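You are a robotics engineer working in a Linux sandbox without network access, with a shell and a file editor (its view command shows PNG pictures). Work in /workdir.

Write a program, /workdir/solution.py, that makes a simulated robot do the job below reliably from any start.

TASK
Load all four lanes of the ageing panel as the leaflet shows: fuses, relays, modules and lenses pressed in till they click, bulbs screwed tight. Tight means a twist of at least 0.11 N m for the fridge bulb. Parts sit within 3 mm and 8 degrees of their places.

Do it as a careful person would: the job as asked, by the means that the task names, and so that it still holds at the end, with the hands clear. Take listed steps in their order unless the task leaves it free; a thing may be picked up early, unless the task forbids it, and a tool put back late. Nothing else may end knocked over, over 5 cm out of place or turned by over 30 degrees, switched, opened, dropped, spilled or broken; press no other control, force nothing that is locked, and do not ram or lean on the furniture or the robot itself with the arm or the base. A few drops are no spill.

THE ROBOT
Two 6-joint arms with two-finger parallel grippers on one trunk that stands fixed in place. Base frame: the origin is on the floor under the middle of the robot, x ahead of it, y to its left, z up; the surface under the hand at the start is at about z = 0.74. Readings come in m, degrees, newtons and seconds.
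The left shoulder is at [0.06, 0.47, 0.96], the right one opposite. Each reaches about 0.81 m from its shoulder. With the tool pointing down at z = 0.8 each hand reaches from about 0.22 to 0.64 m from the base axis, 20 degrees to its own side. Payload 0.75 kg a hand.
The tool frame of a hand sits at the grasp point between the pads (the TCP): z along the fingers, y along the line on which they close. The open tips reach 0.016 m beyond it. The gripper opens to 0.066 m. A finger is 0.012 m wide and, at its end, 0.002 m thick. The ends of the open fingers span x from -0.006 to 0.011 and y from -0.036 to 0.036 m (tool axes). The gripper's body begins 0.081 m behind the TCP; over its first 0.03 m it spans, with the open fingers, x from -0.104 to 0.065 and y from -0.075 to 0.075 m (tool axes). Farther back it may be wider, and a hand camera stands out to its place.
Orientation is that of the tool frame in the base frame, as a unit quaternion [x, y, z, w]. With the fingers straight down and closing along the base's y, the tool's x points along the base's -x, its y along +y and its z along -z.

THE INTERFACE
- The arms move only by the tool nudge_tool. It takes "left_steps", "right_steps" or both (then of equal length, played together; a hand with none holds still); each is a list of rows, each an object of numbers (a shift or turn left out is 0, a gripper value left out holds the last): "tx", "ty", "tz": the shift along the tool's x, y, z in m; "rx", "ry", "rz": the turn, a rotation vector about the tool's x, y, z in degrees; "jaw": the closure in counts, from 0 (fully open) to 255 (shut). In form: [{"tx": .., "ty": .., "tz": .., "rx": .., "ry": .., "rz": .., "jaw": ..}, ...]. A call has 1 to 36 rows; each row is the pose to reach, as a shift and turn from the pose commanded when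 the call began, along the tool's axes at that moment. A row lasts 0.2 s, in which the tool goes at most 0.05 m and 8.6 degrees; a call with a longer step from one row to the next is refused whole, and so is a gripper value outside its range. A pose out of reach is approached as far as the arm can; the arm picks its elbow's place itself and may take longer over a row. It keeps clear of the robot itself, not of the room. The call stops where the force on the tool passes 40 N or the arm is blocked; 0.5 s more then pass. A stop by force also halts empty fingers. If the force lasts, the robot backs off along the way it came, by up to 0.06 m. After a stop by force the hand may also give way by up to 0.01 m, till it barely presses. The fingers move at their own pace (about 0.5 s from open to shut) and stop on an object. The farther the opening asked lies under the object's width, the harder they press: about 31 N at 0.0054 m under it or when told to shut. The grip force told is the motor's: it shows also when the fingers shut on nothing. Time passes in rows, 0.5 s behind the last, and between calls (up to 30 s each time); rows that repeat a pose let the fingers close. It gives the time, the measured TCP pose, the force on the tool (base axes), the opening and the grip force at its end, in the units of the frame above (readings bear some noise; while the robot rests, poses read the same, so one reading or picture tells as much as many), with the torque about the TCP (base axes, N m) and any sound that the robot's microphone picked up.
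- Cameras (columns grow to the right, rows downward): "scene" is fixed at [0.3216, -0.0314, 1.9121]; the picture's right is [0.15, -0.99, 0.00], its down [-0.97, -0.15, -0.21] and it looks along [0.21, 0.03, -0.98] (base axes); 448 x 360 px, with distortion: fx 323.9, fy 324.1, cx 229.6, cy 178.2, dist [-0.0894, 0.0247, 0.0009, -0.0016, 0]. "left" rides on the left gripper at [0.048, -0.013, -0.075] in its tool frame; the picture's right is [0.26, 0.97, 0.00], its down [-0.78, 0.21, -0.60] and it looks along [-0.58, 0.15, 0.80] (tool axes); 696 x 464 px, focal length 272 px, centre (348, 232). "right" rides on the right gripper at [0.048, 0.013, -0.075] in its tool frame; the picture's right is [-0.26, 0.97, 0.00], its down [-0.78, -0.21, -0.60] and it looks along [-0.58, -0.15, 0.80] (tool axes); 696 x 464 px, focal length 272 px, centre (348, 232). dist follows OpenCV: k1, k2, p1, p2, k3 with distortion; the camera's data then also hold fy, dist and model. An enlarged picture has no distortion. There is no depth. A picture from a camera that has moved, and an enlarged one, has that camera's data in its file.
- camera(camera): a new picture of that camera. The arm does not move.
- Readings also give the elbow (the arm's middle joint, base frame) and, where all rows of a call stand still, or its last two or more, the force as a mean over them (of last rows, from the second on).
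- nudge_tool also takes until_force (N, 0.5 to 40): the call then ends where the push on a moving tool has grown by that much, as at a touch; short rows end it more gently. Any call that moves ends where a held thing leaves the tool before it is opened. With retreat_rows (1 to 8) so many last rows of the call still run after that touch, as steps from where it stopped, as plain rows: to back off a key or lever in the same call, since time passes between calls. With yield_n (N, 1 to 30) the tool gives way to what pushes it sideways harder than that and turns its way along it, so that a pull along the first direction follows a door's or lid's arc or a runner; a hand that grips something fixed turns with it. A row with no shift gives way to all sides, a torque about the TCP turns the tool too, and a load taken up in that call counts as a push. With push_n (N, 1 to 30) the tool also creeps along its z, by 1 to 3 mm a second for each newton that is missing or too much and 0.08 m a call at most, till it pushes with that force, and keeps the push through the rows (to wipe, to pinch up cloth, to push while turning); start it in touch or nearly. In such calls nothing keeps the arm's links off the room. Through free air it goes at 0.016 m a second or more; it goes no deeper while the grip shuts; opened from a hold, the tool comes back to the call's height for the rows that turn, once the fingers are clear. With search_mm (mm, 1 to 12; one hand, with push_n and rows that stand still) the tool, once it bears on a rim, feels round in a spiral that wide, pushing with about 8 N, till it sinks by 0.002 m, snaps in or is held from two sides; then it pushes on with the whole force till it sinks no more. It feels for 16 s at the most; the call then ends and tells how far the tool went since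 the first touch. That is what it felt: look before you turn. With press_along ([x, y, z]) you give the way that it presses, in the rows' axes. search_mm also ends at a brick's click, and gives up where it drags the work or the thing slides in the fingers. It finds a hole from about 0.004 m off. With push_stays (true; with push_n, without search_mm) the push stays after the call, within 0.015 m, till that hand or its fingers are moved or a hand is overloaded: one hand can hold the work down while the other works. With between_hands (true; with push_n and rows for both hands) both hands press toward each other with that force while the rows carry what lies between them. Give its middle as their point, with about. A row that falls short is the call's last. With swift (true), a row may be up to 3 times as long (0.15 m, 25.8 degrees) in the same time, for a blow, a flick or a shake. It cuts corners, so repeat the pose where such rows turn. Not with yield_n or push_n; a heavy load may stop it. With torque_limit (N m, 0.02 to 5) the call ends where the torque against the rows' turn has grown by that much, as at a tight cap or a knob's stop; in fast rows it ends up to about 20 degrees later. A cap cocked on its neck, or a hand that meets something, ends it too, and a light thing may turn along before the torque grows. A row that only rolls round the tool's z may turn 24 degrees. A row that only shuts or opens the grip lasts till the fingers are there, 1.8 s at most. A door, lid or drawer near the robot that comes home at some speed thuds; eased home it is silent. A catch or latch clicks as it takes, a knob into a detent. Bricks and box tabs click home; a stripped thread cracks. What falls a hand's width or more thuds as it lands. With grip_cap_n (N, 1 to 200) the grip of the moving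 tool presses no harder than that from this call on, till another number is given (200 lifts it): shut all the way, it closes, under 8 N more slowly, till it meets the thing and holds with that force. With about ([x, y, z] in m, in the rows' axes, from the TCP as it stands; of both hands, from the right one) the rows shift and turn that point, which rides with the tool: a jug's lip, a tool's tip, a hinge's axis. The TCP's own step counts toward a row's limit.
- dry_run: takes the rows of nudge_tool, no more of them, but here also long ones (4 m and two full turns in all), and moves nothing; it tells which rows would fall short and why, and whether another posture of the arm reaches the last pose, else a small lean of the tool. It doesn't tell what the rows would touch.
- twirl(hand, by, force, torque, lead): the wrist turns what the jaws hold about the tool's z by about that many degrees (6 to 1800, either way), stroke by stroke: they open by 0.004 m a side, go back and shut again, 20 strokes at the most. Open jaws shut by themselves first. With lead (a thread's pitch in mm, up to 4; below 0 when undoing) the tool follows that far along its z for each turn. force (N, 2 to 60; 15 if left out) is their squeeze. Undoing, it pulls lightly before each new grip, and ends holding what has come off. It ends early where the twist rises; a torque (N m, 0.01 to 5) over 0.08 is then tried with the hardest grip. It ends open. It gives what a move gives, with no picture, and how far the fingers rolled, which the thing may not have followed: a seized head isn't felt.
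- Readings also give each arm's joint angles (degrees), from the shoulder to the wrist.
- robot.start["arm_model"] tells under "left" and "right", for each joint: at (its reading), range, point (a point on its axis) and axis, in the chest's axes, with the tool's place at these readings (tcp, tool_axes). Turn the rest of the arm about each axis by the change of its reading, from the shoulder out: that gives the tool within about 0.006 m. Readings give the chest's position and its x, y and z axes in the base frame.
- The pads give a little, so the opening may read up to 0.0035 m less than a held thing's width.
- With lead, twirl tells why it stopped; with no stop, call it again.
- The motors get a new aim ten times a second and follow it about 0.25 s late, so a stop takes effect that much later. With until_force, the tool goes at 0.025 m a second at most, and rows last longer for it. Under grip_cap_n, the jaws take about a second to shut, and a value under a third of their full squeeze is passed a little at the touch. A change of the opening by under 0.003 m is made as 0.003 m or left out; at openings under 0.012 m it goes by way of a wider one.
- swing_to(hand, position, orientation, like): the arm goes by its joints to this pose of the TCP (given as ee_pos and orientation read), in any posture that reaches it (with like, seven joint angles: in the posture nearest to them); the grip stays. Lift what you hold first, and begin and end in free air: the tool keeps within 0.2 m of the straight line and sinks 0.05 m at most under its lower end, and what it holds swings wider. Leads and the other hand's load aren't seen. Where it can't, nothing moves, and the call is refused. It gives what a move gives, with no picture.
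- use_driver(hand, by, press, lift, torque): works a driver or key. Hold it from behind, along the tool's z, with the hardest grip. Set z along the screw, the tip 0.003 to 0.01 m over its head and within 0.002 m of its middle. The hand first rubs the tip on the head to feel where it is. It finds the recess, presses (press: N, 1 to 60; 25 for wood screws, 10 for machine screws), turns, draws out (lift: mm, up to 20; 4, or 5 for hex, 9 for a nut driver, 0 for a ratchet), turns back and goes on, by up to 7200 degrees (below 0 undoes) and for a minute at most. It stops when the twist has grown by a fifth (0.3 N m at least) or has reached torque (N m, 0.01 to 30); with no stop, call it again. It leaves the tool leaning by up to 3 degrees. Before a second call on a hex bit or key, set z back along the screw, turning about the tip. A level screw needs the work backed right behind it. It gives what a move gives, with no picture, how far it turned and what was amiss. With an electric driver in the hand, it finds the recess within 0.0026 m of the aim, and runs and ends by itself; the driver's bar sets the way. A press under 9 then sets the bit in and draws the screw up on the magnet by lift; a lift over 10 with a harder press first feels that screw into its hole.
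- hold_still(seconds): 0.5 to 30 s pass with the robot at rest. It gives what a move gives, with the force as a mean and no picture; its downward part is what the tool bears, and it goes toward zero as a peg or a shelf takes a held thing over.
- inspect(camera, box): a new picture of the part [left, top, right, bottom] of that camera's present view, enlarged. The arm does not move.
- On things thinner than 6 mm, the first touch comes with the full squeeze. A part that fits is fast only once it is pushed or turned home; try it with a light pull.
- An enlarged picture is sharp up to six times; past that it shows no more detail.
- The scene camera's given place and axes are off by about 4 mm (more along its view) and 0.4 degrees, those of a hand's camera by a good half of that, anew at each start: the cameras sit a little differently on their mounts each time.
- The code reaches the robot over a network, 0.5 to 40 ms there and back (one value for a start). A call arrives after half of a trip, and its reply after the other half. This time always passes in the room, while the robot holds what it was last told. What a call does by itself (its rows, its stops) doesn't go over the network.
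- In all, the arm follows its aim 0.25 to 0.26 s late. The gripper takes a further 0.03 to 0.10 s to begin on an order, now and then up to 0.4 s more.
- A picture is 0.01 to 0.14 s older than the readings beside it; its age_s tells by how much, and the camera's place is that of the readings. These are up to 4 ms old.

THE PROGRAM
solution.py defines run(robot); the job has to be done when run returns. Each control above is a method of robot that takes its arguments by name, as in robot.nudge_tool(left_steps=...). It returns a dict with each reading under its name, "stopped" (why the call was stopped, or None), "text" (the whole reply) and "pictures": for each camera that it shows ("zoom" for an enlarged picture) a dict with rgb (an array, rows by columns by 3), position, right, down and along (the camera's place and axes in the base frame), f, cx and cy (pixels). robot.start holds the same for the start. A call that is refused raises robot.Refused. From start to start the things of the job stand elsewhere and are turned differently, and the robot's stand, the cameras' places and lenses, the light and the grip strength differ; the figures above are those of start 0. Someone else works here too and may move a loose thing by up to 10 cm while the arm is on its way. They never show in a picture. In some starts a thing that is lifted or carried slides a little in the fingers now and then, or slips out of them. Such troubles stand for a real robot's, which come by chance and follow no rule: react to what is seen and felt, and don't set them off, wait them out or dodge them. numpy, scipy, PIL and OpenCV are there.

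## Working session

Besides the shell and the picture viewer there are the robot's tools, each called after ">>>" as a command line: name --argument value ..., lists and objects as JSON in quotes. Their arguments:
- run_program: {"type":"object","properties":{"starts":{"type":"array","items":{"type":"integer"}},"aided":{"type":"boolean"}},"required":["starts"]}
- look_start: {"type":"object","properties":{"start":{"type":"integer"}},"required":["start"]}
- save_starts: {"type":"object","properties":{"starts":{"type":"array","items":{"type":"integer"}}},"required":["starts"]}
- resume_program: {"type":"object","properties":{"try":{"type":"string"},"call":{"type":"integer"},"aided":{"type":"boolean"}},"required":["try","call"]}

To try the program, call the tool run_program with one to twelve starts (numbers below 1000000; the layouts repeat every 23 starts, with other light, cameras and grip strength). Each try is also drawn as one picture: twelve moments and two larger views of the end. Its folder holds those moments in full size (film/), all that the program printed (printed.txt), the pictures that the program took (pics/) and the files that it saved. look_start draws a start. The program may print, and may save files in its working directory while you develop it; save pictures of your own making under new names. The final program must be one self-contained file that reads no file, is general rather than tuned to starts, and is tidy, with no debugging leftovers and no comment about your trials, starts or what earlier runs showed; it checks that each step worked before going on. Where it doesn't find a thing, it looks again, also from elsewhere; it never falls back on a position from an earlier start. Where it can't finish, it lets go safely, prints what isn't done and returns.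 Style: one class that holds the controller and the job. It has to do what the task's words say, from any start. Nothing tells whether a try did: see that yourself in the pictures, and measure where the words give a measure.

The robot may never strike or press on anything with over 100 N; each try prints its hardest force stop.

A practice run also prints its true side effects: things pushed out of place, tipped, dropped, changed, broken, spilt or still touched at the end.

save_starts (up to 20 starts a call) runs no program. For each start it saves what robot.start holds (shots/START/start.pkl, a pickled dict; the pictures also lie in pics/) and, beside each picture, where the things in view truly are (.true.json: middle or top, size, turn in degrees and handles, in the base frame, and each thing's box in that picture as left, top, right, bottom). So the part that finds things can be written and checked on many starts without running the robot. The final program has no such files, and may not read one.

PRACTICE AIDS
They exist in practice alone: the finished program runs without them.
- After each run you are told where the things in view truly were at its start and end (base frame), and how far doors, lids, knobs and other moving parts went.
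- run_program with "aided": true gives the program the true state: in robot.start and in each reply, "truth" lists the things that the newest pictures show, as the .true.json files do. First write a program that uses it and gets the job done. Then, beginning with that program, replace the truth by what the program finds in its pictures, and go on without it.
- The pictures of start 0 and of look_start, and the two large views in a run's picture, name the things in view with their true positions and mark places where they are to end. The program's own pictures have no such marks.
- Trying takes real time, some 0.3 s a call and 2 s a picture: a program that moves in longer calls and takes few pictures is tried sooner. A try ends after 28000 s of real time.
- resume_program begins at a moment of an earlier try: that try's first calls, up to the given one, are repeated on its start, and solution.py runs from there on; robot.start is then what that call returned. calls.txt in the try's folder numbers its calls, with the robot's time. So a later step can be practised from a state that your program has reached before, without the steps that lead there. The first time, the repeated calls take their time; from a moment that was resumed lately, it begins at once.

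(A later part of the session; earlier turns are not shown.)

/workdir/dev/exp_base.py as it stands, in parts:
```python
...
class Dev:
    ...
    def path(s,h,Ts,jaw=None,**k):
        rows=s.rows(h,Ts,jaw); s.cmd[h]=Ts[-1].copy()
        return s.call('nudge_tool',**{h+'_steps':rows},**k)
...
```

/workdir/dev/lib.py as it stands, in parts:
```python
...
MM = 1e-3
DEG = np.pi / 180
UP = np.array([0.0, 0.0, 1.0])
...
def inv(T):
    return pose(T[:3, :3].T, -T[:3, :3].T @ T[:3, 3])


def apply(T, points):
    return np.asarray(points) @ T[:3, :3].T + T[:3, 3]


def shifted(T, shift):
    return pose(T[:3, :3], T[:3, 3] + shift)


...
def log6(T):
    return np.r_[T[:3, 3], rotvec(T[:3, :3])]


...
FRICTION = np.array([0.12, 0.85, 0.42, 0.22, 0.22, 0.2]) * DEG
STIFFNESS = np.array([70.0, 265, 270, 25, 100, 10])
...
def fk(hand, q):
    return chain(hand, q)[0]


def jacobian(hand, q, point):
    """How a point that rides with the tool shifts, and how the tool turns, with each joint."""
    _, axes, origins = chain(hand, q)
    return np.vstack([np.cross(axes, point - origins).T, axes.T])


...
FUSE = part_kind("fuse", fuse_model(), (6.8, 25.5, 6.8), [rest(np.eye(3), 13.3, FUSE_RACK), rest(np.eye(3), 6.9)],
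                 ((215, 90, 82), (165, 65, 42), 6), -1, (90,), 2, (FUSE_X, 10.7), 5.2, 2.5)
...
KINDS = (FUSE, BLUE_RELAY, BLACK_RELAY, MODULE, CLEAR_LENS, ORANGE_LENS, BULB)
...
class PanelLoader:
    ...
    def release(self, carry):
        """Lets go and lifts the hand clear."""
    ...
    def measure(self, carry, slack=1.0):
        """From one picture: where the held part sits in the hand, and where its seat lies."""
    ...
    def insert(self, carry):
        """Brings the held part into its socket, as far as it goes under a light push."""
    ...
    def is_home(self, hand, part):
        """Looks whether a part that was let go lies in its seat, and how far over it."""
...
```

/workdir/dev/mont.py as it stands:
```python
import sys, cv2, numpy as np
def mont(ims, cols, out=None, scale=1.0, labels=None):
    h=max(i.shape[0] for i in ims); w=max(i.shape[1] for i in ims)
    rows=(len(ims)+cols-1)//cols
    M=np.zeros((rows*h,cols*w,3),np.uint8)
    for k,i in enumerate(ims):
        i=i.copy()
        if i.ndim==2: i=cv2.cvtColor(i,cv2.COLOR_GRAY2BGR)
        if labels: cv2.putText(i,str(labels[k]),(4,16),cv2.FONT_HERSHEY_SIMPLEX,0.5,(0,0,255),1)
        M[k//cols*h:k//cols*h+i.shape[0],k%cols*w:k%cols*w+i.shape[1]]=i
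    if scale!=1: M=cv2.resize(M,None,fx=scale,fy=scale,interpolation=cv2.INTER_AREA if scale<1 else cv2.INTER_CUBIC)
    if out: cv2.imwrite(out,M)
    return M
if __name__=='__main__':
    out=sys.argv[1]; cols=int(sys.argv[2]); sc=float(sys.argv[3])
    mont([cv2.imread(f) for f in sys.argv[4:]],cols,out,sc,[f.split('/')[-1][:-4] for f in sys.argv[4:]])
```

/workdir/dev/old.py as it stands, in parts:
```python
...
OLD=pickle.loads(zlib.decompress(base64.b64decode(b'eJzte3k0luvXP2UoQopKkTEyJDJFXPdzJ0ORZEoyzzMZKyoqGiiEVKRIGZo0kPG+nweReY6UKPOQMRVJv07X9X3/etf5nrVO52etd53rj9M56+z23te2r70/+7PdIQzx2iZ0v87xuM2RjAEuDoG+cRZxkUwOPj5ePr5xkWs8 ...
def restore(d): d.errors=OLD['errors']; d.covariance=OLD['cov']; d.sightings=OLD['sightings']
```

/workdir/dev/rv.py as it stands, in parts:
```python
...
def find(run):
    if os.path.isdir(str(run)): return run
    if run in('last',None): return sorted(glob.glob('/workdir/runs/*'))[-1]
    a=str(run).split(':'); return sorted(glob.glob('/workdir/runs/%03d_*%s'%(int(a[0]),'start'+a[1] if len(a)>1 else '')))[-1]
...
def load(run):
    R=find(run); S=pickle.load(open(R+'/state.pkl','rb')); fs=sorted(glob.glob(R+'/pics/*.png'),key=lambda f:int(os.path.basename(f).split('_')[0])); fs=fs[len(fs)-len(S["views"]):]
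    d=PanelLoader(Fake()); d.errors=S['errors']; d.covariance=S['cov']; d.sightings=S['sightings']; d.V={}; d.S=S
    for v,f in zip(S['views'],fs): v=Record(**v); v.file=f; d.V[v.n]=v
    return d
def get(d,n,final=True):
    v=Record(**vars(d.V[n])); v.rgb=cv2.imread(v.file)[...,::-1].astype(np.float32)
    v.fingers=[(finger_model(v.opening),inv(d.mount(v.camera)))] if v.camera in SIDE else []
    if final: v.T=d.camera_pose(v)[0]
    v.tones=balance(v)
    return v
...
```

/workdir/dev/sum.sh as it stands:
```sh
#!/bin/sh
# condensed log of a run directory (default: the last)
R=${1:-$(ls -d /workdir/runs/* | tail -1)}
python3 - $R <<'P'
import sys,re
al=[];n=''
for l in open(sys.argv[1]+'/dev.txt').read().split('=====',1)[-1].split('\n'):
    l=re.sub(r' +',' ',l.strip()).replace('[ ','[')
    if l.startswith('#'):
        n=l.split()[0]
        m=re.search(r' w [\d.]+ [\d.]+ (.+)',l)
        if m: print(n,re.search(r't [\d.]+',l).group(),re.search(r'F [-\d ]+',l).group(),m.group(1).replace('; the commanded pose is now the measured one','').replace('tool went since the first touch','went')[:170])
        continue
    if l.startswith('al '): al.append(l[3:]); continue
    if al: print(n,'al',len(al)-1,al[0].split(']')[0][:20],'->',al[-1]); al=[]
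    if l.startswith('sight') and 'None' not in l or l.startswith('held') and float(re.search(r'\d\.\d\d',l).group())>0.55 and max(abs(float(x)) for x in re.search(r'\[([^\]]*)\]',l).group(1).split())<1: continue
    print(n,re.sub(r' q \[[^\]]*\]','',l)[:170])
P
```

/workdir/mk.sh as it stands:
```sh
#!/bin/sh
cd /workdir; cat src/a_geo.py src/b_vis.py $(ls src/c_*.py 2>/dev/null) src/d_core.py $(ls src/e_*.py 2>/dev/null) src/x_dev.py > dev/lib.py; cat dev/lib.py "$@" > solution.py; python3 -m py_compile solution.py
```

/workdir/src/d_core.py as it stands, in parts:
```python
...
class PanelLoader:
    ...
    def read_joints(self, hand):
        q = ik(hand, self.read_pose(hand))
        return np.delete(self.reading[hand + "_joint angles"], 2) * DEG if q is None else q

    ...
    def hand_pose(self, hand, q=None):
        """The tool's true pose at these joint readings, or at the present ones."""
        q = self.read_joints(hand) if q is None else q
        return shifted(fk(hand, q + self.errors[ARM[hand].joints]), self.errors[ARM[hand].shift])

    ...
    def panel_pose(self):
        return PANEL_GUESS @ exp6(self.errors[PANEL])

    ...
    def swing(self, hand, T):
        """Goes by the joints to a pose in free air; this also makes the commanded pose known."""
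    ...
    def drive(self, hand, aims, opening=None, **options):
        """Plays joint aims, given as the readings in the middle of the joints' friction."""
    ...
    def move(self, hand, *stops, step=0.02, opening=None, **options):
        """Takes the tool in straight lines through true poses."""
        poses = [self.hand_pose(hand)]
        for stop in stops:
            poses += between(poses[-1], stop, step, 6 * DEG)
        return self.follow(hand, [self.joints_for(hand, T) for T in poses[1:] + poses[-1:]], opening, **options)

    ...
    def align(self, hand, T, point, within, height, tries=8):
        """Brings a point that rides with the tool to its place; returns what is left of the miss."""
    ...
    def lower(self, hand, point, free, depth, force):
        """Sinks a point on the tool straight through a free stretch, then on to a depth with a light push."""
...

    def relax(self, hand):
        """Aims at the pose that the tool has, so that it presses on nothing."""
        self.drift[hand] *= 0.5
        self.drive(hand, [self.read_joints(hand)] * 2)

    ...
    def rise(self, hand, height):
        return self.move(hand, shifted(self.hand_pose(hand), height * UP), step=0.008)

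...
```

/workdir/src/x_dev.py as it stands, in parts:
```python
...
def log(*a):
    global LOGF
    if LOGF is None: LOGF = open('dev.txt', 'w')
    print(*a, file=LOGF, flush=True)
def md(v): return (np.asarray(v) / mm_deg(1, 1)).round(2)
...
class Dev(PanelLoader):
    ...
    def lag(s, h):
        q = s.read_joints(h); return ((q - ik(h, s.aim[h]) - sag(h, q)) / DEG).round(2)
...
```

View /workdir/v/a.png

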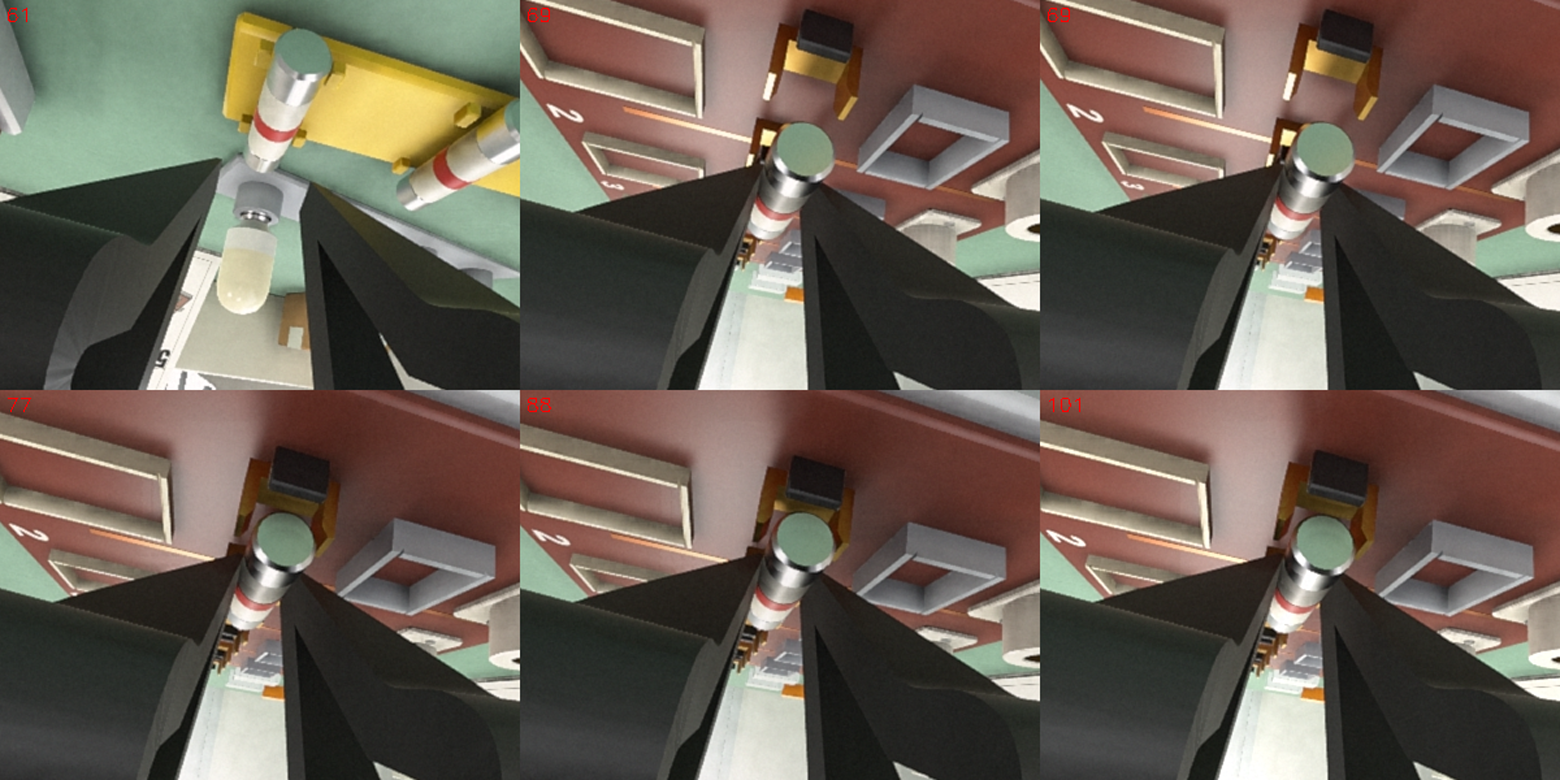

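```bash
cd /workdir; cat > dev/embed.py <<'E'
import sys,base64,zlib; sys.path.insert(0,'/workdir/dev')
from rv import *
S=pickle.load(open(find(sys.argv[1])+'/state.pkl','rb')); S['views']=[]
print('import base64,zlib\nOLD=pickle.loads(zlib.decompress(base64.b64decode(%r)))'%base64.b64encode(zlib.compress(pickle.dumps(S))))
print('''def restore(d):
    d.errors=OLD['errors']; d.covariance=OLD['cov']; d.sightings=OLD['sightings']
    for p in OLD.get('parts',[]):
        p=Record(**p); p.kind=KINDS[p.kind]; p.rack=p.kind.rests[0].rack if p.rack else None; d.parts.append(p)
        if p.rack: d.racks.append((p.rack,p.T))
        if p.T[2,3]<0.3: d.held=p
''')
E
python3 dev/embed.py 25 > dev/old.py
python3 - <<'E'
import re
s=open('src/d_core.py').read()
s=s.replace('''    def relax(self, hand):''','''    def slide(self, hand, point, shift, force):
        """Slides a point on the tool by a level shift while it bears down, the shoulder only pressing."""
        q = self.read_joints(hand)
        J = jacobian(hand, q, apply(fk(hand, q), point))[:3]
        free = J * [1, 0, 1, 0.5, 1, 0]
        change = [1, 0, 1, 0.5, 1, 0] * (free.T @ np.linalg.solve(free @ free.T + 0.01 ** 2 * np.eye(3), shift))
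        heading = np.clip(change / (0.05 * DEG), -1, 1) + np.eye(6)[1]
        push = force * (0.4 * shift / np.linalg.norm(shift) - UP)
        start = q + FRICTION * heading + J.T @ push / STIFFNESS
        return self.drive(hand, [start + change * t for t in (0, 0.33, 0.67, 1, 1)])

    def relax(self, hand):''')
open('src/d_core.py','w').write(s)
E
cat > dev/e17.py <<'E'
def go(d):
    restore(d); hand='left'; part=d.held; kind=FUSE; foot=-kind.half[2]*UP
    to=d.panel_pose()@d.seat(kind,0)
    at=d.hand_pose(hand)@part.T
    to=min((to@t for t in kind.turns),key=lambda T:np.abs(T-at)[:3,:3].sum())
    carry=Record(hand=hand,part=part,socket=0,to=to,width=0.0136)
    d.swing(hand,shifted(to@inv(part.T),0.025*UP))
    log('=====')
    for k,ax in enumerate([0,2,-2,3,1,-1]):
        seat=d.measure(carry)
        over=shifted(seat@inv(part.T),(kind.rim+0.003)*UP+seat[:3,1]*ax*MM)
        d.move(hand,shifted(over,MM*UP),step=0.005)
        height=0.003-d.align(hand,over,apply(part.T,foot),0.9*MM,2*MM)[2]
        d.lower(hand,apply(part.T,foot),height+MM,height+kind.rim-kind.perch,2)
        seat=d.measure(carry)
        off=lambda: log6(inv(seat)@d.hand_pose(hand)@part.T)
        log('TRIAL',ax,md(off()))
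        way=-np.sign(off()[1])
        for j in range(8):
            if off()[2]<4*MM: break
            if off()[1]*way>2.5*MM: way=-way
            d.slide(hand,apply(part.T,foot),way*1.3*MM*seat[:3,1],2.5)
            log('slid',way,md(off()))
        seat=d.measure(carry); log('END',md(off()))
        d.rise(hand,0.014)
E
./mk.sh dev/old.py dev/e17.py
```

```text
(no output)
```

>>> resume_program --try "025_start0" --call 68 --aided true

```text
start 0: the program ran to its end; ended at 238 s after 99 calls; force stops 0; side effects: age fuse3 is still touched; picture: runs/026_start0/film.png
truly, at the start (base frame, m): banded fuse middle [0.544, 0.303, 0.753], turned 12.0 degrees; banded fuse middle [0.556, 0.247, 0.753], turned 12.0 degrees; banded fuse middle [0.567, 0.192, 0.753], turned 12.0 degrees; banded fuse middle [0.579, 0.133, 0.753], turned 12.0 degrees; blue relay middle [0.349, 0.263, 0.758], turned -117.0 degrees; black relay middle [0.361, 0.069, 0.758], turned -86.0 degrees; black relay middle [0.352, 0.02, 0.758], turned -123.0 degrees; blue relay middle [0.471, 0.199, 0.758], turned -109.0 degrees; chip module middle [0.446, -0.334, 0.746], turned -121.0 degrees; chip module middle [0.511, -0.371, 0.746], turned -100.0 degrees; chip module middle [0.393, -0.405, 0.746], turned -88.0 degrees; chip module middle [0.421, -0.515, 0.746], turned -80.0 degrees; clear lens middle [0.584, -0.338, 0.751], turned -86.0 degrees; orange lens middle [0.683, -0.37, 0.751], turned -106.0 degrees; clear lens middle [0.587, -0.444, 0.751], turned -91.0 degrees; orange lens middle [0.662, -0.528, 0.751], turned -76.0 degrees
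truly, at the end (base frame, m): banded fuse middle [0.544, 0.304, 0.753], turned 12.0 degrees; banded fuse middle [0.556, 0.247, 0.753], turned 12.0 degrees; banded fuse middle [0.522, 0.006, 0.795], turned -90.0 degrees; blue relay middle [0.349, 0.263, 0.758], turned -117.0 degrees; black relay middle [0.361, 0.069, 0.758], turned -86.0 degrees; black relay middle [0.352, 0.02, 0.758], turned -123.0 degrees; chip module middle [0.446, -0.334, 0.746], turned -121.0 degrees; chip module middle [0.511, -0.371, 0.746], turned -100.0 degrees; chip module middle [0.393, -0.405, 0.746], turned -88.0 degrees; chip module middle [0.421, -0.515, 0.746], turned -80.0 degrees; clear lens middle [0.584, -0.338, 0.751], turned -86.0 degrees; orange lens middle [0.683, -0.37, 0.751], turned -106.0 degrees; clear lens middle [0.587, -0.444, 0.751], turned -91.0 degrees; orange lens middle [0.662, -0.528, 0.751], turned -76.0 degrees; fridge bulb middle [0.667, 0.33, 0.776], turned -95.0 degrees; fridge bulb middle [0.662, 0.272, 0.776], turned -95.0 degrees
```

```bash
cd /workdir; R=$(ls -d runs/* | tail -1); echo $R; grep -E "TRIAL|slid|END|held" $R/dev.txt | sed 's/  */ /g' | cut -c1-150; dev/sum.sh | grep " al "
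```

```text
runs/026_start0
 held fuse 0.68 0.23 [ 0.02 0.24 -1.02 1.59 0.13 0.43] at [517.5 5.4 789.9] [([0.52, 0.008, 0.79], -89.0, 8)]
 held fuse 0.64 -0.01 [ 0.02 -0.39 -0.07 -0.86 0.08 -0.62] at [518.9 1.6 780.6] [([0.521, 0.005, 0.781], -90.0, 10)]
TRIAL 0 [-0.21 1.22 5.65 0.64 0.68 -0.71]
slid -1.0 [ 0.04 1.22 5.64 0.56 0.66 -0.9 ]
slid -1.0 [ 0.05 1.22 5.64 0.56 0.72 -1.05]
slid -1.0 [ 0.05 1.22 5.64 0.56 0.72 -1.05]
slid -1.0 [ 0.09 1.2 5.61 0.41 0.77 -1.21]
slid -1.0 [ 0.1 1.1 5.61 0.38 0.8 -1.28]
slid -1.0 [ 0.1 1.11 5.62 0.41 0.83 -1.36]
slid -1.0 [ 0.1 1.09 5.59 0.3 0.93 -1.41]
slid -1.0 [ 0.15 1.09 5.58 0.23 0.91 -1.59]
 held fuse 0.66 -0.00 [ 0.07 -0.24 -0.06 -0.23 -0.14 0.46] at [518.6 1.5 780.5] [([0.521, 0.005, 0.781], -90.0, 10)]
END [-0.11 1.32 5.37 0.41 1. -1.09]
 held fuse 0.72 0.25 [-0.21 1.1 0.4 0.55 0.17 0.63] at [517.8 4.7 792.5] [([0.52, 0.007, 0.792], -90.0, 10)]
 held fuse 0.66 -0.01 [ 0.17 -0.83 -0.27 -0.45 0.07 -0.39] at [518.7 0.2 780.4] [([0.521, 0.003, 0.781], -90.0, 10)]
TRIAL 2 [-0.13 2.65 5.38 0.32 0.14 -0.5 ]
slid -1.0 [ 0.06 2.54 5.46 0.15 0.01 -0.64]
slid -1.0 [-0. 2.53 5.34 0.05 -0.09 -0.59]
slid -1.0 [-0. 2.53 5.34 0.05 -0.09 -0.59]
slid -1.0 [-0. 2.53 5.34 0.05 -0.09 -0.59]
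slid -1.0 [ 0.02 2.55 5.37 0.15 -0.14 -0.7 ]
slid -1.0 [ 0.02 2.55 5.37 0.15 -0.14 -0.7 ]
slid -1.0 [ 0.02 2.55 5.37 0.15 -0.14 -0.7 ]
slid -1.0 [-0.06 2.52 5.33 -0.03 -0.17 -0.63]
 held fuse 0.71 -0.00 [ 0.05 -0.21 -0.09 -0.2 -0.12 -0.14] at [518.7 0.1 780.3] [([0.521, 0.003, 0.78], -90.0, 9)]
END [-0.14 2.76 5.1 0.18 -0.11 -0.76]
 held fuse 0.67 0.21 [-0.1 0.57 0.22 0.23 0.16 0.27] at [518.1 1.8 791.1] [([0.521, 0.005, 0.791], -90.0, 9)]
 held fuse 0.66 -0.00 [ 0.08 -0.39 -0.12 -0.44 -0.08 -0.45] at [518.6 3.2 780.9] [([0.521, 0.007, 0.781], -90.0, 10)]
TRIAL -2 [-0.21 -0.66 5.75 -0.09 0.49 -0.65]
slid 1.0 [-0.18 -0.67 5.51 -0.34 0.28 -0.82]
slid 1.0 [-0.25 -0.68 5.51 -0.39 0.18 -0.78]
slid 1.0 [-0.18 -0.55 5.34 -0.23 0.18 -0.77]
slid 1.0 [-0.27 -0.55 5.34 -0.23 0.18 -0.77]
slid 1.0 [-0.22 -0.46 5.32 -0.33 0.13 -0.88]
slid 1.0 [-0.22 -0.46 5.22 -0.33 0.13 -0.88]
slid 1.0 [-0.22 -0.46 5.22 -0.33 0.13 -0.88]
slid 1.0 [-0.22 -0.46 5.22 -0.33 0.13 -0.88]
 held fuse 0.68 -0.00 [-0.02 0.04 0.04 -0.09 -0.09 0.11] at [518.6 3.1 780.5] [([0.521, 0.006, 0.78], -90.0, 10)]
END [-0.16 -0.44 5.34 -0.2 0.19 -0.78]
 held fuse 0.71 0.21 [-0.1 0.26 0.16 -0.13 0.18 0.13] at [516.8 4.6 792. ] [([0.519, 0.007, 0.792], -90.0, 10)]
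 held fuse 0.72 0.00 [-0.03 0.26 0.06 0.14 0.16 0.08] at [518.3 -0.5 781. ] [([0.521, 0.002, 0.781], -90.0, 10)]
TRIAL 3 [-0.01 3.24 5.94 -0.46 0.28 -0.32]
slid -1.0 [ 0.04 3.22 6.01 -0.64 0.36 -0.55]
slid -1.0 [ 0.15 3.17 6.03 -1.07 0.33 -0.74]
slid -1.0 [ 0.08 3.13 6.18 -1.32 0.43 -0.8 ]
slid -1.0 [-0.15 3.06 6.19 -1.81 0.77 -1.28]
slid -1.0 [-0.64 2.82 6.34 -2.07 1.19 -1.74]
slid -1.0 [-0.7 2.58 6.3 -2.33 1.4 -2.1 ]
slid -1.0 [-0.84 2.4 6.4 -2.84 1.71 -2.51]
slid -1.0 [-0.86 2.25 6.44 -3.23 2.01 -3.1 ]
 held fuse 0.73 -0.03 [ 0.05 0.01 0.06 -0.32 0.06 0.17] at [519.2 0.5 781.6] [([0.522, 0.003, 0.781], -92.0, 12)]
END [-0.93 2.48 6.45 -2.91 1.88 -2.85]
 held fuse 0.68 0.20 [-0.08 0.16 0.08 0.07 0.22 -0.02] at [520.1 0.9 795.8] [([0.523, 0.004, 0.796], -93.0, 13)]
 held fuse 0.70 0.00 [ 0.08 -0.34 0.16 -0.4 0.16 -0.45] at [518.7 0.9 781. ] [([0.521, 0.004, 0.781], -90.0, 13)]
TRIAL 1 [-0.08 1.89 5.99 0.21 0.17 -0.58]
slid -1.0 [ 0.05 1.87 5.76 0.05 0.22 -0.73]
slid -1.0 [ 0.04 1.85 5.74 -0.03 0.3 -0.7 ]
slid -1.0 [ 0.04 1.85 5.74 -0.03 0.3 -0.7 ]
slid -1.0 [ 0.05 1.86 5.74 -0.03 0.35 -0.86]
slid -1.0 [ 0.15 1.85 5.82 -0.21 0.28 -1.15]
slid -1.0 [ 0.21 1.71 5.86 -0.54 0.3 -1.23]
slid -1.0 [ 0.2 1.7 5.93 -0.71 0.17 -1.37]
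slid -1.0 [ 0.1 1.7 5.83 -0.71 0.17 -1.37]
 held fuse 0.70 0.00 [ 0.08 -0.15 -0.03 -0.25 0.09 0.58] at [518.6 1. 780.8] [([0.521, 0.004, 0.781], -90.0, 13)]
END [-0.09 1.85 5.67 -0.49 0.1 -0.73]
 held fuse 0.72 0.22 [-0.08 0.24 0.08 0.11 0.24 0.18] at [519.2 3.1 792.4] [([0.522, 0.006, 0.792], -90.0, 13)]
 held fuse 0.68 0.00 [ 0.15 -0.59 -0.18 -0.38 -0.07 -0.6 ] at [519. 2.1 780.6] [([0.521, 0.005, 0.781], -90.0, 13)]
TRIAL -1 [-0.23 0.65 5.62 0.88 0.58 -0.38]
slid -1.0 [-0.02 0.66 5.63 0.9 0.66 -0.61]
slid -1.0 [-0.01 0.66 5.53 0.87 0.69 -0.69]
slid -1.0 [-0.01 0.66 5.53 0.87 0.69 -0.69]
slid -1.0 [-0.01 0.56 5.53 0.87 0.69 -0.68]
slid -1.0 [-0.01 0.66 5.53 0.87 0.69 -0.69]
slid -1.0 [-0.11 0.66 5.53 0.87 0.69 -0.69]
slid -1.0 [-0.03 0.65 5.51 0.72 0.53 -0.74]
slid -1.0 [-0.09 0.58 5.35 0.97 0.64 -0.79]
 held fuse 0.69 0.00 [ 0.01 -0.16 -0.04 -0.11 0.11 -0.03] at [518.8 2. 780.3] [([0.521, 0.006, 0.781], -90.0, 13)]
END [-0.18 0.76 5.34 1.08 0.5 -0.77]
#4 al 0 [-0.32 -0.08 -1.89 - -> [-0.32 -0.08 -1.89 -0.15 0.38 -0.01]
#23 al 5 [-1.17 -0.28 -2.31 - -> [1.22 -0.5 -0.68 -0.19 0.01 0.25]
#40 al 3 [-0.92 -0.29 -0.33 - -> [-0.63 0.53 -0.67 -0.35 0.38 0.17]
#55 al 1 [-0.03 0.59 -3.42 -0 -> [0.48 0.37 -0.7 -0.09 -0.16 -0.08]
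#69 al 0 [-0.44 -0.76 0.93 -0 -> [-0.44 -0.76 0.93 -0.07 -0.03 0.02]
#88 al 5 [0.09 -1.17 1.38 -0. -> [0.47 0.03 0.9 0.22 -0.16 -0.4 ]
```

```bash
cd /workdir; grep -il "snap\|click" runs/*/dev.txt runs/*/printed.txt; for f in $(grep -il "snap\|click" runs/*/dev.txt); do echo == $f; grep -i "snap\|click" $f | cut -c1-330 | head -5; done
```

```text
runs/013_start0/dev.txt
runs/019_start0/dev.txt
runs/022_start0/dev.txt
== runs/013_start0/dev.txt
   #86 nudge r 3 {'push_n': 25, 'search_mm': 4, 'press_along': [0.416, -0.027, 0.909]} t 108.9 p [ 467.5 -128.5  798.4] F [-2.6, -3.3, 2.8] [0.32, -0.18, 0.14] w 0.0357 31.1 the right tool went since the first touch: [-0.0003, -0.0033, -0.0058] / heard: snap / stopped in row 3 (right hand): it sank and bears again, or is held fr
== runs/019_start0/dev.txt
   #24 nudge l 3 {'push_n': 27, 'search_mm': 2, 'press_along': [0.744, -0.209, 0.634]} t 81.8 p [518.    9.4 781.6] F [-6.0, 4.3, -1.6] [-0.2, -0.11, 0.07] w 0.0128 30.7 the left tool went since the first touch: [-0.0008, 0.0009, -0.0056] / heard: snap / stopped in row 3 (left hand): it sank and bears again, or is held from two 
heard: snap
== runs/022_start0/dev.txt
   clicked False
   clicked False
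```

```bash
cd /workdir; sed 's/  */ /g' runs/019_start0/dev.txt | cut -c1-250 | tail -32; grep -n "clicked" -B14 runs/022_start0/dev.txt | sed 's/  */ /g' | cut -c1-330 | grep -v " al " | tail -24
```

```text
 #9 nudge l 1 t 61.5 p [519.7 9.9 785.5] F [-7.1, 5.1, -0.6] [-0.14, -0.18, 0.11] w 0.0128 30.8 
rel [-0.39 0.17 0.95 0.07 -0.01 0.12] lag [-0.05 -0.02 0.08 -0.18 -0.06 0.22] q [ 39. 65. 37. 23. 62. -61.]
 #10 nudge l 3 t 62.6 p [519.8 9.9 785.5] F [-4.8, 3.9, -0.3] [0.22, -0.03, 0.0] w 0.0128 30.0 
rel [-0.42 0.29 0.93 0.15 0.07 0.14] lag [ 0.03 -0.18 0.18 -0.66 0.21 0.19] q [ 39. 65. 37. 22. 62. -61.]
 #11 nudge l 3 t 63.8 p [520. 9.9 785.2] F [10.0, -6.7, 0.1] [0.34, 0.09, -0.15] w 0.0128 31.1 
rel [-0.27 0.57 0.7 0.13 -0.42 0.24] lag [-0.1 -0. 1.1 -0.52 -0.34 -0.29] q [ 39. 65. 38. 23. 61. -61.]
 #12 nudge l 3 t 64.9 p [519.8 9.8 787.4] F [-9.2, 8.3, -4.4] [0.07, -0.11, -0.02] w 0.0128 31.4 
rel [-0.21 0.25 2.89 -0.07 -0.26 0.34] lag [-0.06 0.41 0.86 -1.19 0.35 0.19] q [ 39. 65. 37. 23. 62. -61.]
 #13 nudge l 3 t 66.0 p [521. 4.2 794.4] F [1.2, -0.8, -3.4] [0.07, -0.03, -0.02] w 0.0128 31.1 
rel [ 5.84 1.58 10.14 0.24 -1.76 0.4 ] lag [-0. 0.71 0.41 -0.55 0.11 -0.07] q [ 39. 65. 37. 24. 61. -61.]
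 #15 nudge l 2 t 67.0 p [519. 10.7 794. ] F [13.2, -11.1, -3.6] [-0.12, -0.09, 0.05] w 0.0128 30.6 
 #16 nudge l 2 t 67.9 p [521. 8.8 800.8] F [-0.3, 1.9, -3.2] [-0.14, -0.12, 0.06] w 0.0128 31.1 
 #17 nudge l 2 t 68.8 p [520.3 10.4 797.9] F [-1.1, -0.1, -2.4] [-0.13, -0.09, 0.06] w 0.0128 30.2 
 #18 nudge l 2 t 69.8 p [520.5 8.7 802.2] F [-8.2, 6.4, -0.5] [-0.12, -0.06, 0.05] w 0.0128 31.2 
 #19 nudge l 2 t 70.7 p [521.6 8.7 801. ] F [3.9, -3.0, 1.2] [0.05, 0.15, -0.07] w 0.0128 31.1 
 #20 nudge l 2 t 71.7 p [520.7 9.5 798.3] F [2.5, -2.4, -0.7] [0.09, -0.04, 0.0] w 0.0128 30.7 
 #21 nudge l 2 t 72.6 p [520. 10. 801.1] F [-7.7, 5.8, -0.2] [-0.14, -0.1, 0.07] w 0.0128 31.0 
 #22 nudge l 5 t 74.1 p [520.3 9.7 790.6] F [-2.0, 1.7, 5.4] [0.08, 0.15, -0.08] w 0.0128 30.3 
rel [-0.18 0.7 6.07 0.15 -0.01 -0.22] lag [-0.03 -0.99 -1.15 -0.34 1.09 0.2 ] q [ 39. 65. 37. 22. 63. -61.]
way [-0.17 0.382 -0.908]
 #24 nudge l 3 {'push_n': 27, 'search_mm': 2, 'press_along': [0.744, -0.209, 0.634]} t 81.8 p [518. 9.4 781.6] F [-6.0, 4.3, -1.6] [-0.2, -0.11, 0.07] w 0.0128 30.7 the left tool went since the first touch: [-0.0008, 0.0009, -0.0056] / heard: snap / 
rel [ 1.27 0.82 -2.39 3.7 -4.69 -0.09] lag [ 0. -1.44 -0.5 0. 0. 0. ] q [ 39. 61. 49. 28. 51. -69.]
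0209, -0.4591, 1.255]
left joints allow a turn about the tool's z of: [100.0, -240.0]
the left tool went since the first touch: [-0.0008, 0.0009, -0.0056]
chest position: [0.0001, 0.0, 0.9599]
chest axes: [[1.0, 0.0, -0.0001], [0.0, 1.0, 0.0], [0.0001, 0.0, 1.0]]
heard: snap
stopped in row 3 (left hand): it sank and bears again, or is held from two sides; the commanded pose is now the measured one
 #26 nudge l 1 t 82.8 p [518. 10.2 781.2] F [-3.0, 3.4, -0.4] [-0.08, -0.1, 0.09] w 0.0238 0.1 
rel [ 0.39 0.84 -2.84 3.8 -4.44 -0.14] lag [ 0.01 -1.5 -0.38 -0.31 -0.01 0.08] q [ 39. 61. 50. 28. 51. -69.]
 #28 nudge l 3 t 84.0 p [524.1 6.7 831.1] F [-11.1, 9.1, 1.1] [-0.09, -0.13, 0.07] w 0.0238 0.0 
129- #118 nu l 4 t 181.0 p 518.9 8.1 795.9 F -6 5 0 M -0.13 -0.11 0.07 w 12.8 30.9 
130- miss [ 0.51 0.19 -0.93 -0.68 -0.73 0.43]
131- #119 nu l 8 t 183.1 p 520.5 6.6 788.6 F -9 8 6 M -0.13 -0.17 0.09 w 12.8 30.9 
132- sight 120 panel ('0.72 645', array([ 0.07, -0.07, -0.13, -0.01, 0.03, 0.03]))
133- held fuse 0.78 -0.06 [-0.05 -0.16 0.12 -2.01 0.12 0.17] at [519.9 -2.1 779.4] [([0.522, 0.001, 0.779], -90.0, 9)]
134- off [-1.19 4.63 4.39 2.07 -0.68 -0.09]
135- #121 nu l 3 {'push_n': 27, 'search_mm': 2, 'press_along': [0.812, -0.198, 0.549]} t 201.6 p 518.2 12.3 784.3 F -4 2 -2 M -0.3 -0.1 0.17 w 12.8 30.8 the left tool went since the first touch: [-0.0009, 0.0057, -0.0022] / stopped in row 3 (left hand): it sank and bears again, or is held from two sides; the commanded pose is no
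136: clicked False
--
191- #169 nu r 3 t 280.6 p 518.8 -62.0 801.3 F -1 0 3 M -0.19 0.13 0.1 w 12.8 31.3 
192- #170 nu r 4 t 281.9 p 519.1 -62.8 804.5 F -6 -6 1 M -0.09 0.02 0.02 w 12.8 31.1 
193- #171 nu r 4 t 283.2 p 518.7 -62.9 802.1 F -3 -2 -1 M -0.01 -0.08 -0.03 w 12.8 31.1 
194- #172 nu r 4 t 284.6 p 518.0 -64.0 798.3 F -1 -1 -1 M 0.06 0.03 -0.02 w 12.8 30.9 
195- #173 nu r 4 t 286.0 p 518.2 -62.7 800.7 F -5 -4 -1 M 0.09 -0.12 -0.09 w 12.8 30.5 
196- #174 nu r 4 t 287.3 p 519.1 -63.0 801.3 F 5 3 -1 M -0.02 0.22 0.08 w 12.8 31.0 
197- #175 nu r 4 t 288.7 p 519.6 -63.9 803.2 F -4 -1 -1 M 0.11 -0.06 -0.03 w 12.8 31.2 
198- #176 nu r 4 t 290.0 p 519.4 -63.4 801.9 F -2 -1 -2 M 0.16 -0.07 -0.07 w 12.8 31.2 
199- miss [-0.96 -0.7 -0.91 0.36 -0.22 0.04]
200- #177 nu r 8 t 292.1 p 519.0 -61.0 794.3 F 0 -1 6 M -0.08 0.17 0.12 w 12.8 30.8 
201- sight 178 panel ('0.82 740', array([-0.52, 0.04, 0.04, -0.09, 0.01, 0. ]))
202- held fuse 0.77 0.11 [ 0.07 0.77 -0.06 3.91 0.02 0.74] at [519.6 -63.4 778.8] [([0.522, -0.061, 0.779], -90.0, 10)]
203- off [0.51 3.84 3.74 4.05 0.1 0.89]
204- #179 nu r 3 {'push_n': 27, 'search_mm': 2, 'press_along': [0.712, 0.252, 0.655]} t 305.9 p 517.4 -65.4 784.9 F 4 2 2 M -0.19 0.15 0.13 w 12.8 31.3 the right tool went since the first touch: [-0.0007, -0.005, -0.0081] / stopped in row 3 (right hand): it sank and bears again, or is held from two sides; the commanded pose is n
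205: clicked False
```

```bash
cd /workdir; sed 's/  */ /g' runs/019_start0/dev.txt | cut -c1-200 | head -14; echo ......; sed 's/  */ /g' runs/018_start0/dev.txt | cut -c1-200 | tail -24; cat dev/e13.py | head -50
```

```text
 #1 nudge l 1 t 55.6 p [515.6 8.1 803.6] F [1.5, -1.5, -4.2] [-0.08, -0.08, 0.11] w 0.0238 0.1 
 #2 swing l 0 t 56.3 p [517. 9.9 804.1] F [9.9, -9.2, -3.8] [-0.02, 0.03, 0.0] w 0.0238 0.1 
 #4 nudge l 4 t 57.7 p [518.9 9.5 787.2] F [0.1, 0.4, 3.0] [0.13, 0.07, -0.1] w 0.0238 0.1 
 #5 nudge l 2 t 58.7 p [519.6 10. 785.5] F [10.1, -7.4, -1.3] [0.06, 0.18, -0.07] w 0.0238 0.0 
 #6 nudge l 2 t 59.6 p [519.9 9.9 785.6] F [6.4, -3.6, -1.6] [0.05, 0.14, -0.03] w 0.0238 0.0 
 #7 nudge l 2 t 60.5 p [519.9 9.9 785.3] F [8.9, -6.9, -1.9] [-0.02, 0.1, -0.04] w 0.0238 0.0 
rel [-0.42 0.39 0.73 0.15 0.07 0.14] lag [-0.02 0.03 0. -0.32 -0.07 0.29] q [ 39. 65. 37. 22. 62. -61.]
 #9 nudge l 1 t 61.5 p [519.7 9.9 785.5] F [-7.1, 5.1, -0.6] [-0.14, -0.18, 0.11] w 0.0128 30.8 
rel [-0.39 0.17 0.95 0.07 -0.01 0.12] lag [-0.05 -0.02 0.08 -0.18 -0.06 0.22] q [ 39. 65. 37. 23. 62. -61.]
 #10 nudge l 3 t 62.6 p [519.8 9.9 785.5] F [-4.8, 3.9, -0.3] [0.22, -0.03, 0.0] w 0.0128 30.0 
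rel [-0.42 0.29 0.93 0.15 0.07 0.14] lag [ 0.03 -0.18 0.18 -0.66 0.21 0.19] q [ 39. 65. 37. 22. 62. -61.]
 #11 nudge l 3 t 63.8 p [520. 9.9 785.2] F [10.0, -6.7, 0.1] [0.34, 0.09, -0.15] w 0.0128 31.1 
rel [-0.27 0.57 0.7 0.13 -0.42 0.24] lag [-0.1 -0. 1.1 -0.52 -0.34 -0.29] q [ 39. 65. 38. 23. 61. -61.]
 #12 nudge l 3 t 64.9 p [519.8 9.8 787.4] F [-9.2, 8.3, -4.4] [0.07, -0.11, -0.02] w 0.0128 31.4 
......
 #161 hold_ r 0 {'seconds': 4} t 441.1 p [ 466.9 -201.7 843.6] F [4.1, 1.6, -0.2] [-0.08, 0.12, 0.13] w 0.0661 0.1 
 #162 nudge r 2 t 442.1 p [ 465.6 -202. 843.5] F [-0.5, -0.4, -4.2] [0.08, -0.17, -0.13] w 0.0661 0.0 
 #163 hold_ r 0 {'seconds': 4} t 446.6 p [ 465.8 -201.7 844.6] F [0.8, 1.2, -2.5] [0.06, -0.16, -0.09] w 0.0661 0.0 
 #164 nudge r 4 t 447.9 p [ 468.6 -202.1 847.2] F [-1.1, -1.2, 0.0] [-0.09, 0.16, 0.14] w 0.0661 0.1 
 #165 hold_ r 0 {'seconds': 4} t 452.4 p [ 469.1 -202. 847.4] F [-1.5, -1.5, 0.9] [-0.07, 0.15, 0.11] w 0.0661 0.0 
 #166 nudge r 4 t 453.7 p [ 469.6 -202.2 847.5] F [-0.3, 0.4, 0.6] [-0.1, 0.19, 0.13] w 0.0661 0.1 
 #167 hold_ r 0 {'seconds': 4} t 458.3 p [ 469.8 -202.3 847.4] F [0.6, 0.2, 0.6] [-0.09, 0.14, 0.1] w 0.0661 0.0 
 #168 nudge r 4 t 459.6 p [ 470. -202.3 847.9] F [-1.0, -0.7, 1.1] [-0.08, 0.17, 0.14] w 0.0661 0.0 
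 #169 hold_ r 0 {'seconds': 4} t 464.1 p [ 470.1 -202.2 848. ] F [-0.3, -0.4, 1.7] [-0.07, 0.18, 0.15] w 0.0661 0.1 
 #170 nudge r 4 t 465.4 p [ 470.1 -202.3 848.1] F [-1.2, -0.4, 0.8] [-0.1, 0.17, 0.13] w 0.0661 0.0 
 #171 hold_ r 0 {'seconds': 4} t 469.9 p [ 470.4 -202.2 848.2] F [0.1, -1.0, 1.3] [-0.05, 0.13, 0.06] w 0.0661 0.1 
 #172 nudge r 4 t 471.3 p [ 470.2 -202.2 848.3] F [-0.6, 0.0, 0.6] [-0.08, 0.17, 0.15] w 0.0661 0.1 
 #173 hold_ r 0 {'seconds': 4} t 475.8 p [ 470.5 -202.3 848.3] F [-0.3, 1.2, 0.4] [-0.06, 0.1, 0.11] w 0.0661 0.0 
 #174 nudge r 4 t 477.1 p [ 470.8 -202.4 848.2] F [1.1, 0.5, -0.2] [-0.09, 0.11, 0.09] w 0.0661 0.0 
 #175 hold_ r 0 {'seconds': 4} t 481.6 p [ 470.7 -202.5 848.1] F [0.5, 0.6, 0.7] [-0.05, 0.1, 0.06] w 0.0661 0.0 
 #176 nudge r 4 t 483.0 p [ 470.5 -202.6 848.1] F [2.7, 0.9, -0.6] [-0.12, 0.16, 0.12] w 0.0661 0.2 
 #177 hold_ r 0 {'seconds': 4} t 487.5 p [ 470.4 -202.7 847.9] F [1.6, 0.6, 0.7] [-0.06, 0.08, 0.09] w 0.0661 0.1 
 #178 nudge r 4 t 488.8 p [ 470.3 -202.8 848. ] F [-0.5, -0.6, 1.3] [-0.11, 0.17, 0.12] w 0.0661 0.0 
 #179 hold_ r 0 {'seconds': 4} t 493.3 p [ 470.6 -202.7 848. ] F [0.2, -0.3, 0.2] [-0.1, 0.14, 0.12] w 0.0661 0.1 
 #180 nudge r 4 t 494.7 p [ 470.3 -202.8 848.1] F [1.6, 1.4, 0.5] [-0.09, 0.19, 0.12] w 0.0661 0.0 
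 #181 hold_ r 0 {'seconds': 4} t 499.2 p [ 470.3 -202.8 848.1] F [0.9, 0.9, -0.4] [-0.07, 0.14, 0.09] w 0.0661 0.1 
 #182 nudge r 4 t 500.5 p [ 470.6 -202.7 848.2] F [1.6, 0.5, 1.0] [-0.09, 0.18, 0.15] w 0.0661 0.1 
 #183 hold_ r 0 {'seconds': 4} t 505.0 p [ 470.6 -202.7 848.1] F [-0.7, -0.4, 0.2] [-0.07, 0.12, 0.12] w 0.0661 0.1 
 #184 swing r 0 t 506.8 p [ 273.2 -499.7 1000.9] F [6.0, -0.2, 1.0] [-0.01, -0.21, 0.02] w 0.0661 0.0 
def go(d):
    d.begin(); d.tag='tile'; things=[]
    v=d.look_down_at(PANEL_GUESS[:3,3],0.19)
    pic=d.robot.start['pictures']['scene']; size=np.array(pic['rgb'].shape[1::-1])
    whole=Record(T=v.T,f=pic['f'],centre=np.array([pic['cx'],pic['cy']]))
    for x in (0.33,0.52,0.71):
        for y in (-0.58,-0.38,0.08,0.3):
            d.look_down_at([x,y,0.75],0.15)
            for t in d.robot.last['truth']:
                if not any(np.allclose(t['centre'],u['centre'],atol=0.003) for u in things): things.append(t)
    log(things); d.tag='hover'; done=set()
    for t in things:
        n=t['name']
        if n in done or not any(k in n for k in ('fuse','relay','module','lens','bulb')) or 'rack' in n or 'socket' in n or t['size'][0]>0.07: continue
        done.add(n); c=np.array(t['centre']); h='left' if c[1]>-0.1 else 'right'
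        r=np.hypot(*(c-SHOULDER[h])[:2]); lean=50 if r>0.66 else 35
        yaw=np.arctan2(*(c-SHOULDER[h])[1::-1])/DEG*0.7
        T=grasp(c+[0,0,0.05 if 'bulb' in n else 0.045],yaw,lean); T=shifted(T,-0.02*T[:3,2])
        if d.joints_for(h,T) is None: continue
        d.swing(h,shifted(T,[0,0,0.07])); d.move(h,T); d.look(h); d.move(h,shifted(T,[0,0,0.07]))
```

```bash
cd /workdir; cat > dev/e17.py <<'E'
def go(d):
    restore(d); hand='left'; part=d.held; kind=FUSE; foot=-kind.half[2]*UP
    to=d.panel_pose()@d.seat(kind,0)
    at=d.hand_pose(hand)@part.T
    to=min((to@t for t in kind.turns),key=lambda T:np.abs(T-at)[:3,:3].sum())
    carry=Record(hand=hand,part=part,socket=0,to=to,width=0.0136)
    d.swing(hand,shifted(to@inv(part.T),0.025*UP))
    log('=====')
    for k,ax in enumerate([-1,3,-3,-1]):
        seat=d.measure(carry)
        over=shifted(seat@inv(part.T),(kind.rim+0.003)*UP+seat[:3,1]*ax*MM)
        d.move(hand,shifted(over,MM*UP),step=0.005)
        height=0.003-d.align(hand,over,apply(part.T,foot),0.7*MM,2*MM)[2]
        d.lower(hand,apply(part.T,foot),height+MM,height+kind.rim-kind.perch,1)
        seat=d.measure(carry)
        off=lambda: log6(inv(seat)@d.hand_pose(hand)@part.T)
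        log('TRIAL',ax,md(off()),d.lag(hand))
        if k==3:
            d.release(carry); part.socket=0; log('END',md(d.is_home(hand,part))); return
        for F in (2,4,6,8,10,13):
            q=d.read_joints(hand); J=jacobian(hand,q,apply(fk(hand,q),part.T[:3,3]))[:3]
            d.drive(hand,[q+FRICTION*np.eye(6)[1]-J[2]*F/STIFFNESS]*3)
            log('slid F',F,md(off()),d.lag(hand),d.reading['left_force'])
            if off()[2]<2.5*MM: break
        seat=d.measure(carry); log('END',md(off()))
        d.relax(hand); log('slid relaxed',md(off()))
        d.rise(hand,0.016)
E
./mk.sh dev/old.py dev/e17.py
```

```text
(no output)
```

>>> resume_program --try "025_start0" --call 68 --aided true

```text
start 0: the program ran to its end; ended at 171 s after 53 calls; force stops 0; side effects: none; picture: runs/027_start0/film.png
truly, at the start (base frame, m): banded fuse middle [0.544, 0.303, 0.753], turned 12.0 degrees; banded fuse middle [0.556, 0.247, 0.753], turned 12.0 degrees; banded fuse middle [0.567, 0.192, 0.753], turned 12.0 degrees; banded fuse middle [0.579, 0.133, 0.753], turned 12.0 degrees; blue relay middle [0.349, 0.263, 0.758], turned -117.0 degrees; black relay middle [0.361, 0.069, 0.758], turned -86.0 degrees; black relay middle [0.352, 0.02, 0.758], turned -123.0 degrees; blue relay middle [0.471, 0.199, 0.758], turned -109.0 degrees; chip module middle [0.446, -0.334, 0.746], turned -121.0 degrees; chip module middle [0.511, -0.371, 0.746], turned -100.0 degrees; chip module middle [0.393, -0.405, 0.746], turned -88.0 degrees; chip module middle [0.421, -0.515, 0.746], turned -80.0 degrees; clear lens middle [0.584, -0.338, 0.751], turned -86.0 degrees; orange lens middle [0.683, -0.37, 0.751], turned -106.0 degrees; clear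 lens middle [0.587, -0.444, 0.751], turned -91.0 degrees; orange lens middle [0.662, -0.528, 0.751], turned -76.0 degrees
truly, at the end (base frame, m): banded fuse middle [0.544, 0.304, 0.753], turned 12.0 degrees; banded fuse middle [0.556, 0.247, 0.753], turned 12.0 degrees; banded fuse middle [0.567, 0.192, 0.753], turned 12.0 degrees; banded fuse middle [0.521, 0.004, 0.781], turned -90.0 degrees; blue relay middle [0.349, 0.263, 0.758], turned -117.0 degrees; black relay middle [0.361, 0.069, 0.758], turned -86.0 degrees; black relay middle [0.352, 0.02, 0.758], turned -123.0 degrees; chip module middle [0.446, -0.334, 0.746], turned -121.0 degrees; chip module middle [0.511, -0.371, 0.746], turned -100.0 degrees; chip module middle [0.393, -0.405, 0.746], turned -88.0 degrees; chip module middle [0.421, -0.515, 0.746], turned -80.0 degrees; clear lens middle [0.584, -0.338, 0.751], turned -86.0 degrees; orange lens middle [0.683, -0.37, 0.751], turned -106.0 degrees; clear lens middle [0.587, -0.444, 0.751], turned -91.0 degrees; orange lens middle [0.662, -0.528, 0.751], turned -76.0 degrees; fridge bulb middle [0.667, 0.33, 0.776], turned -95.0 degrees
```

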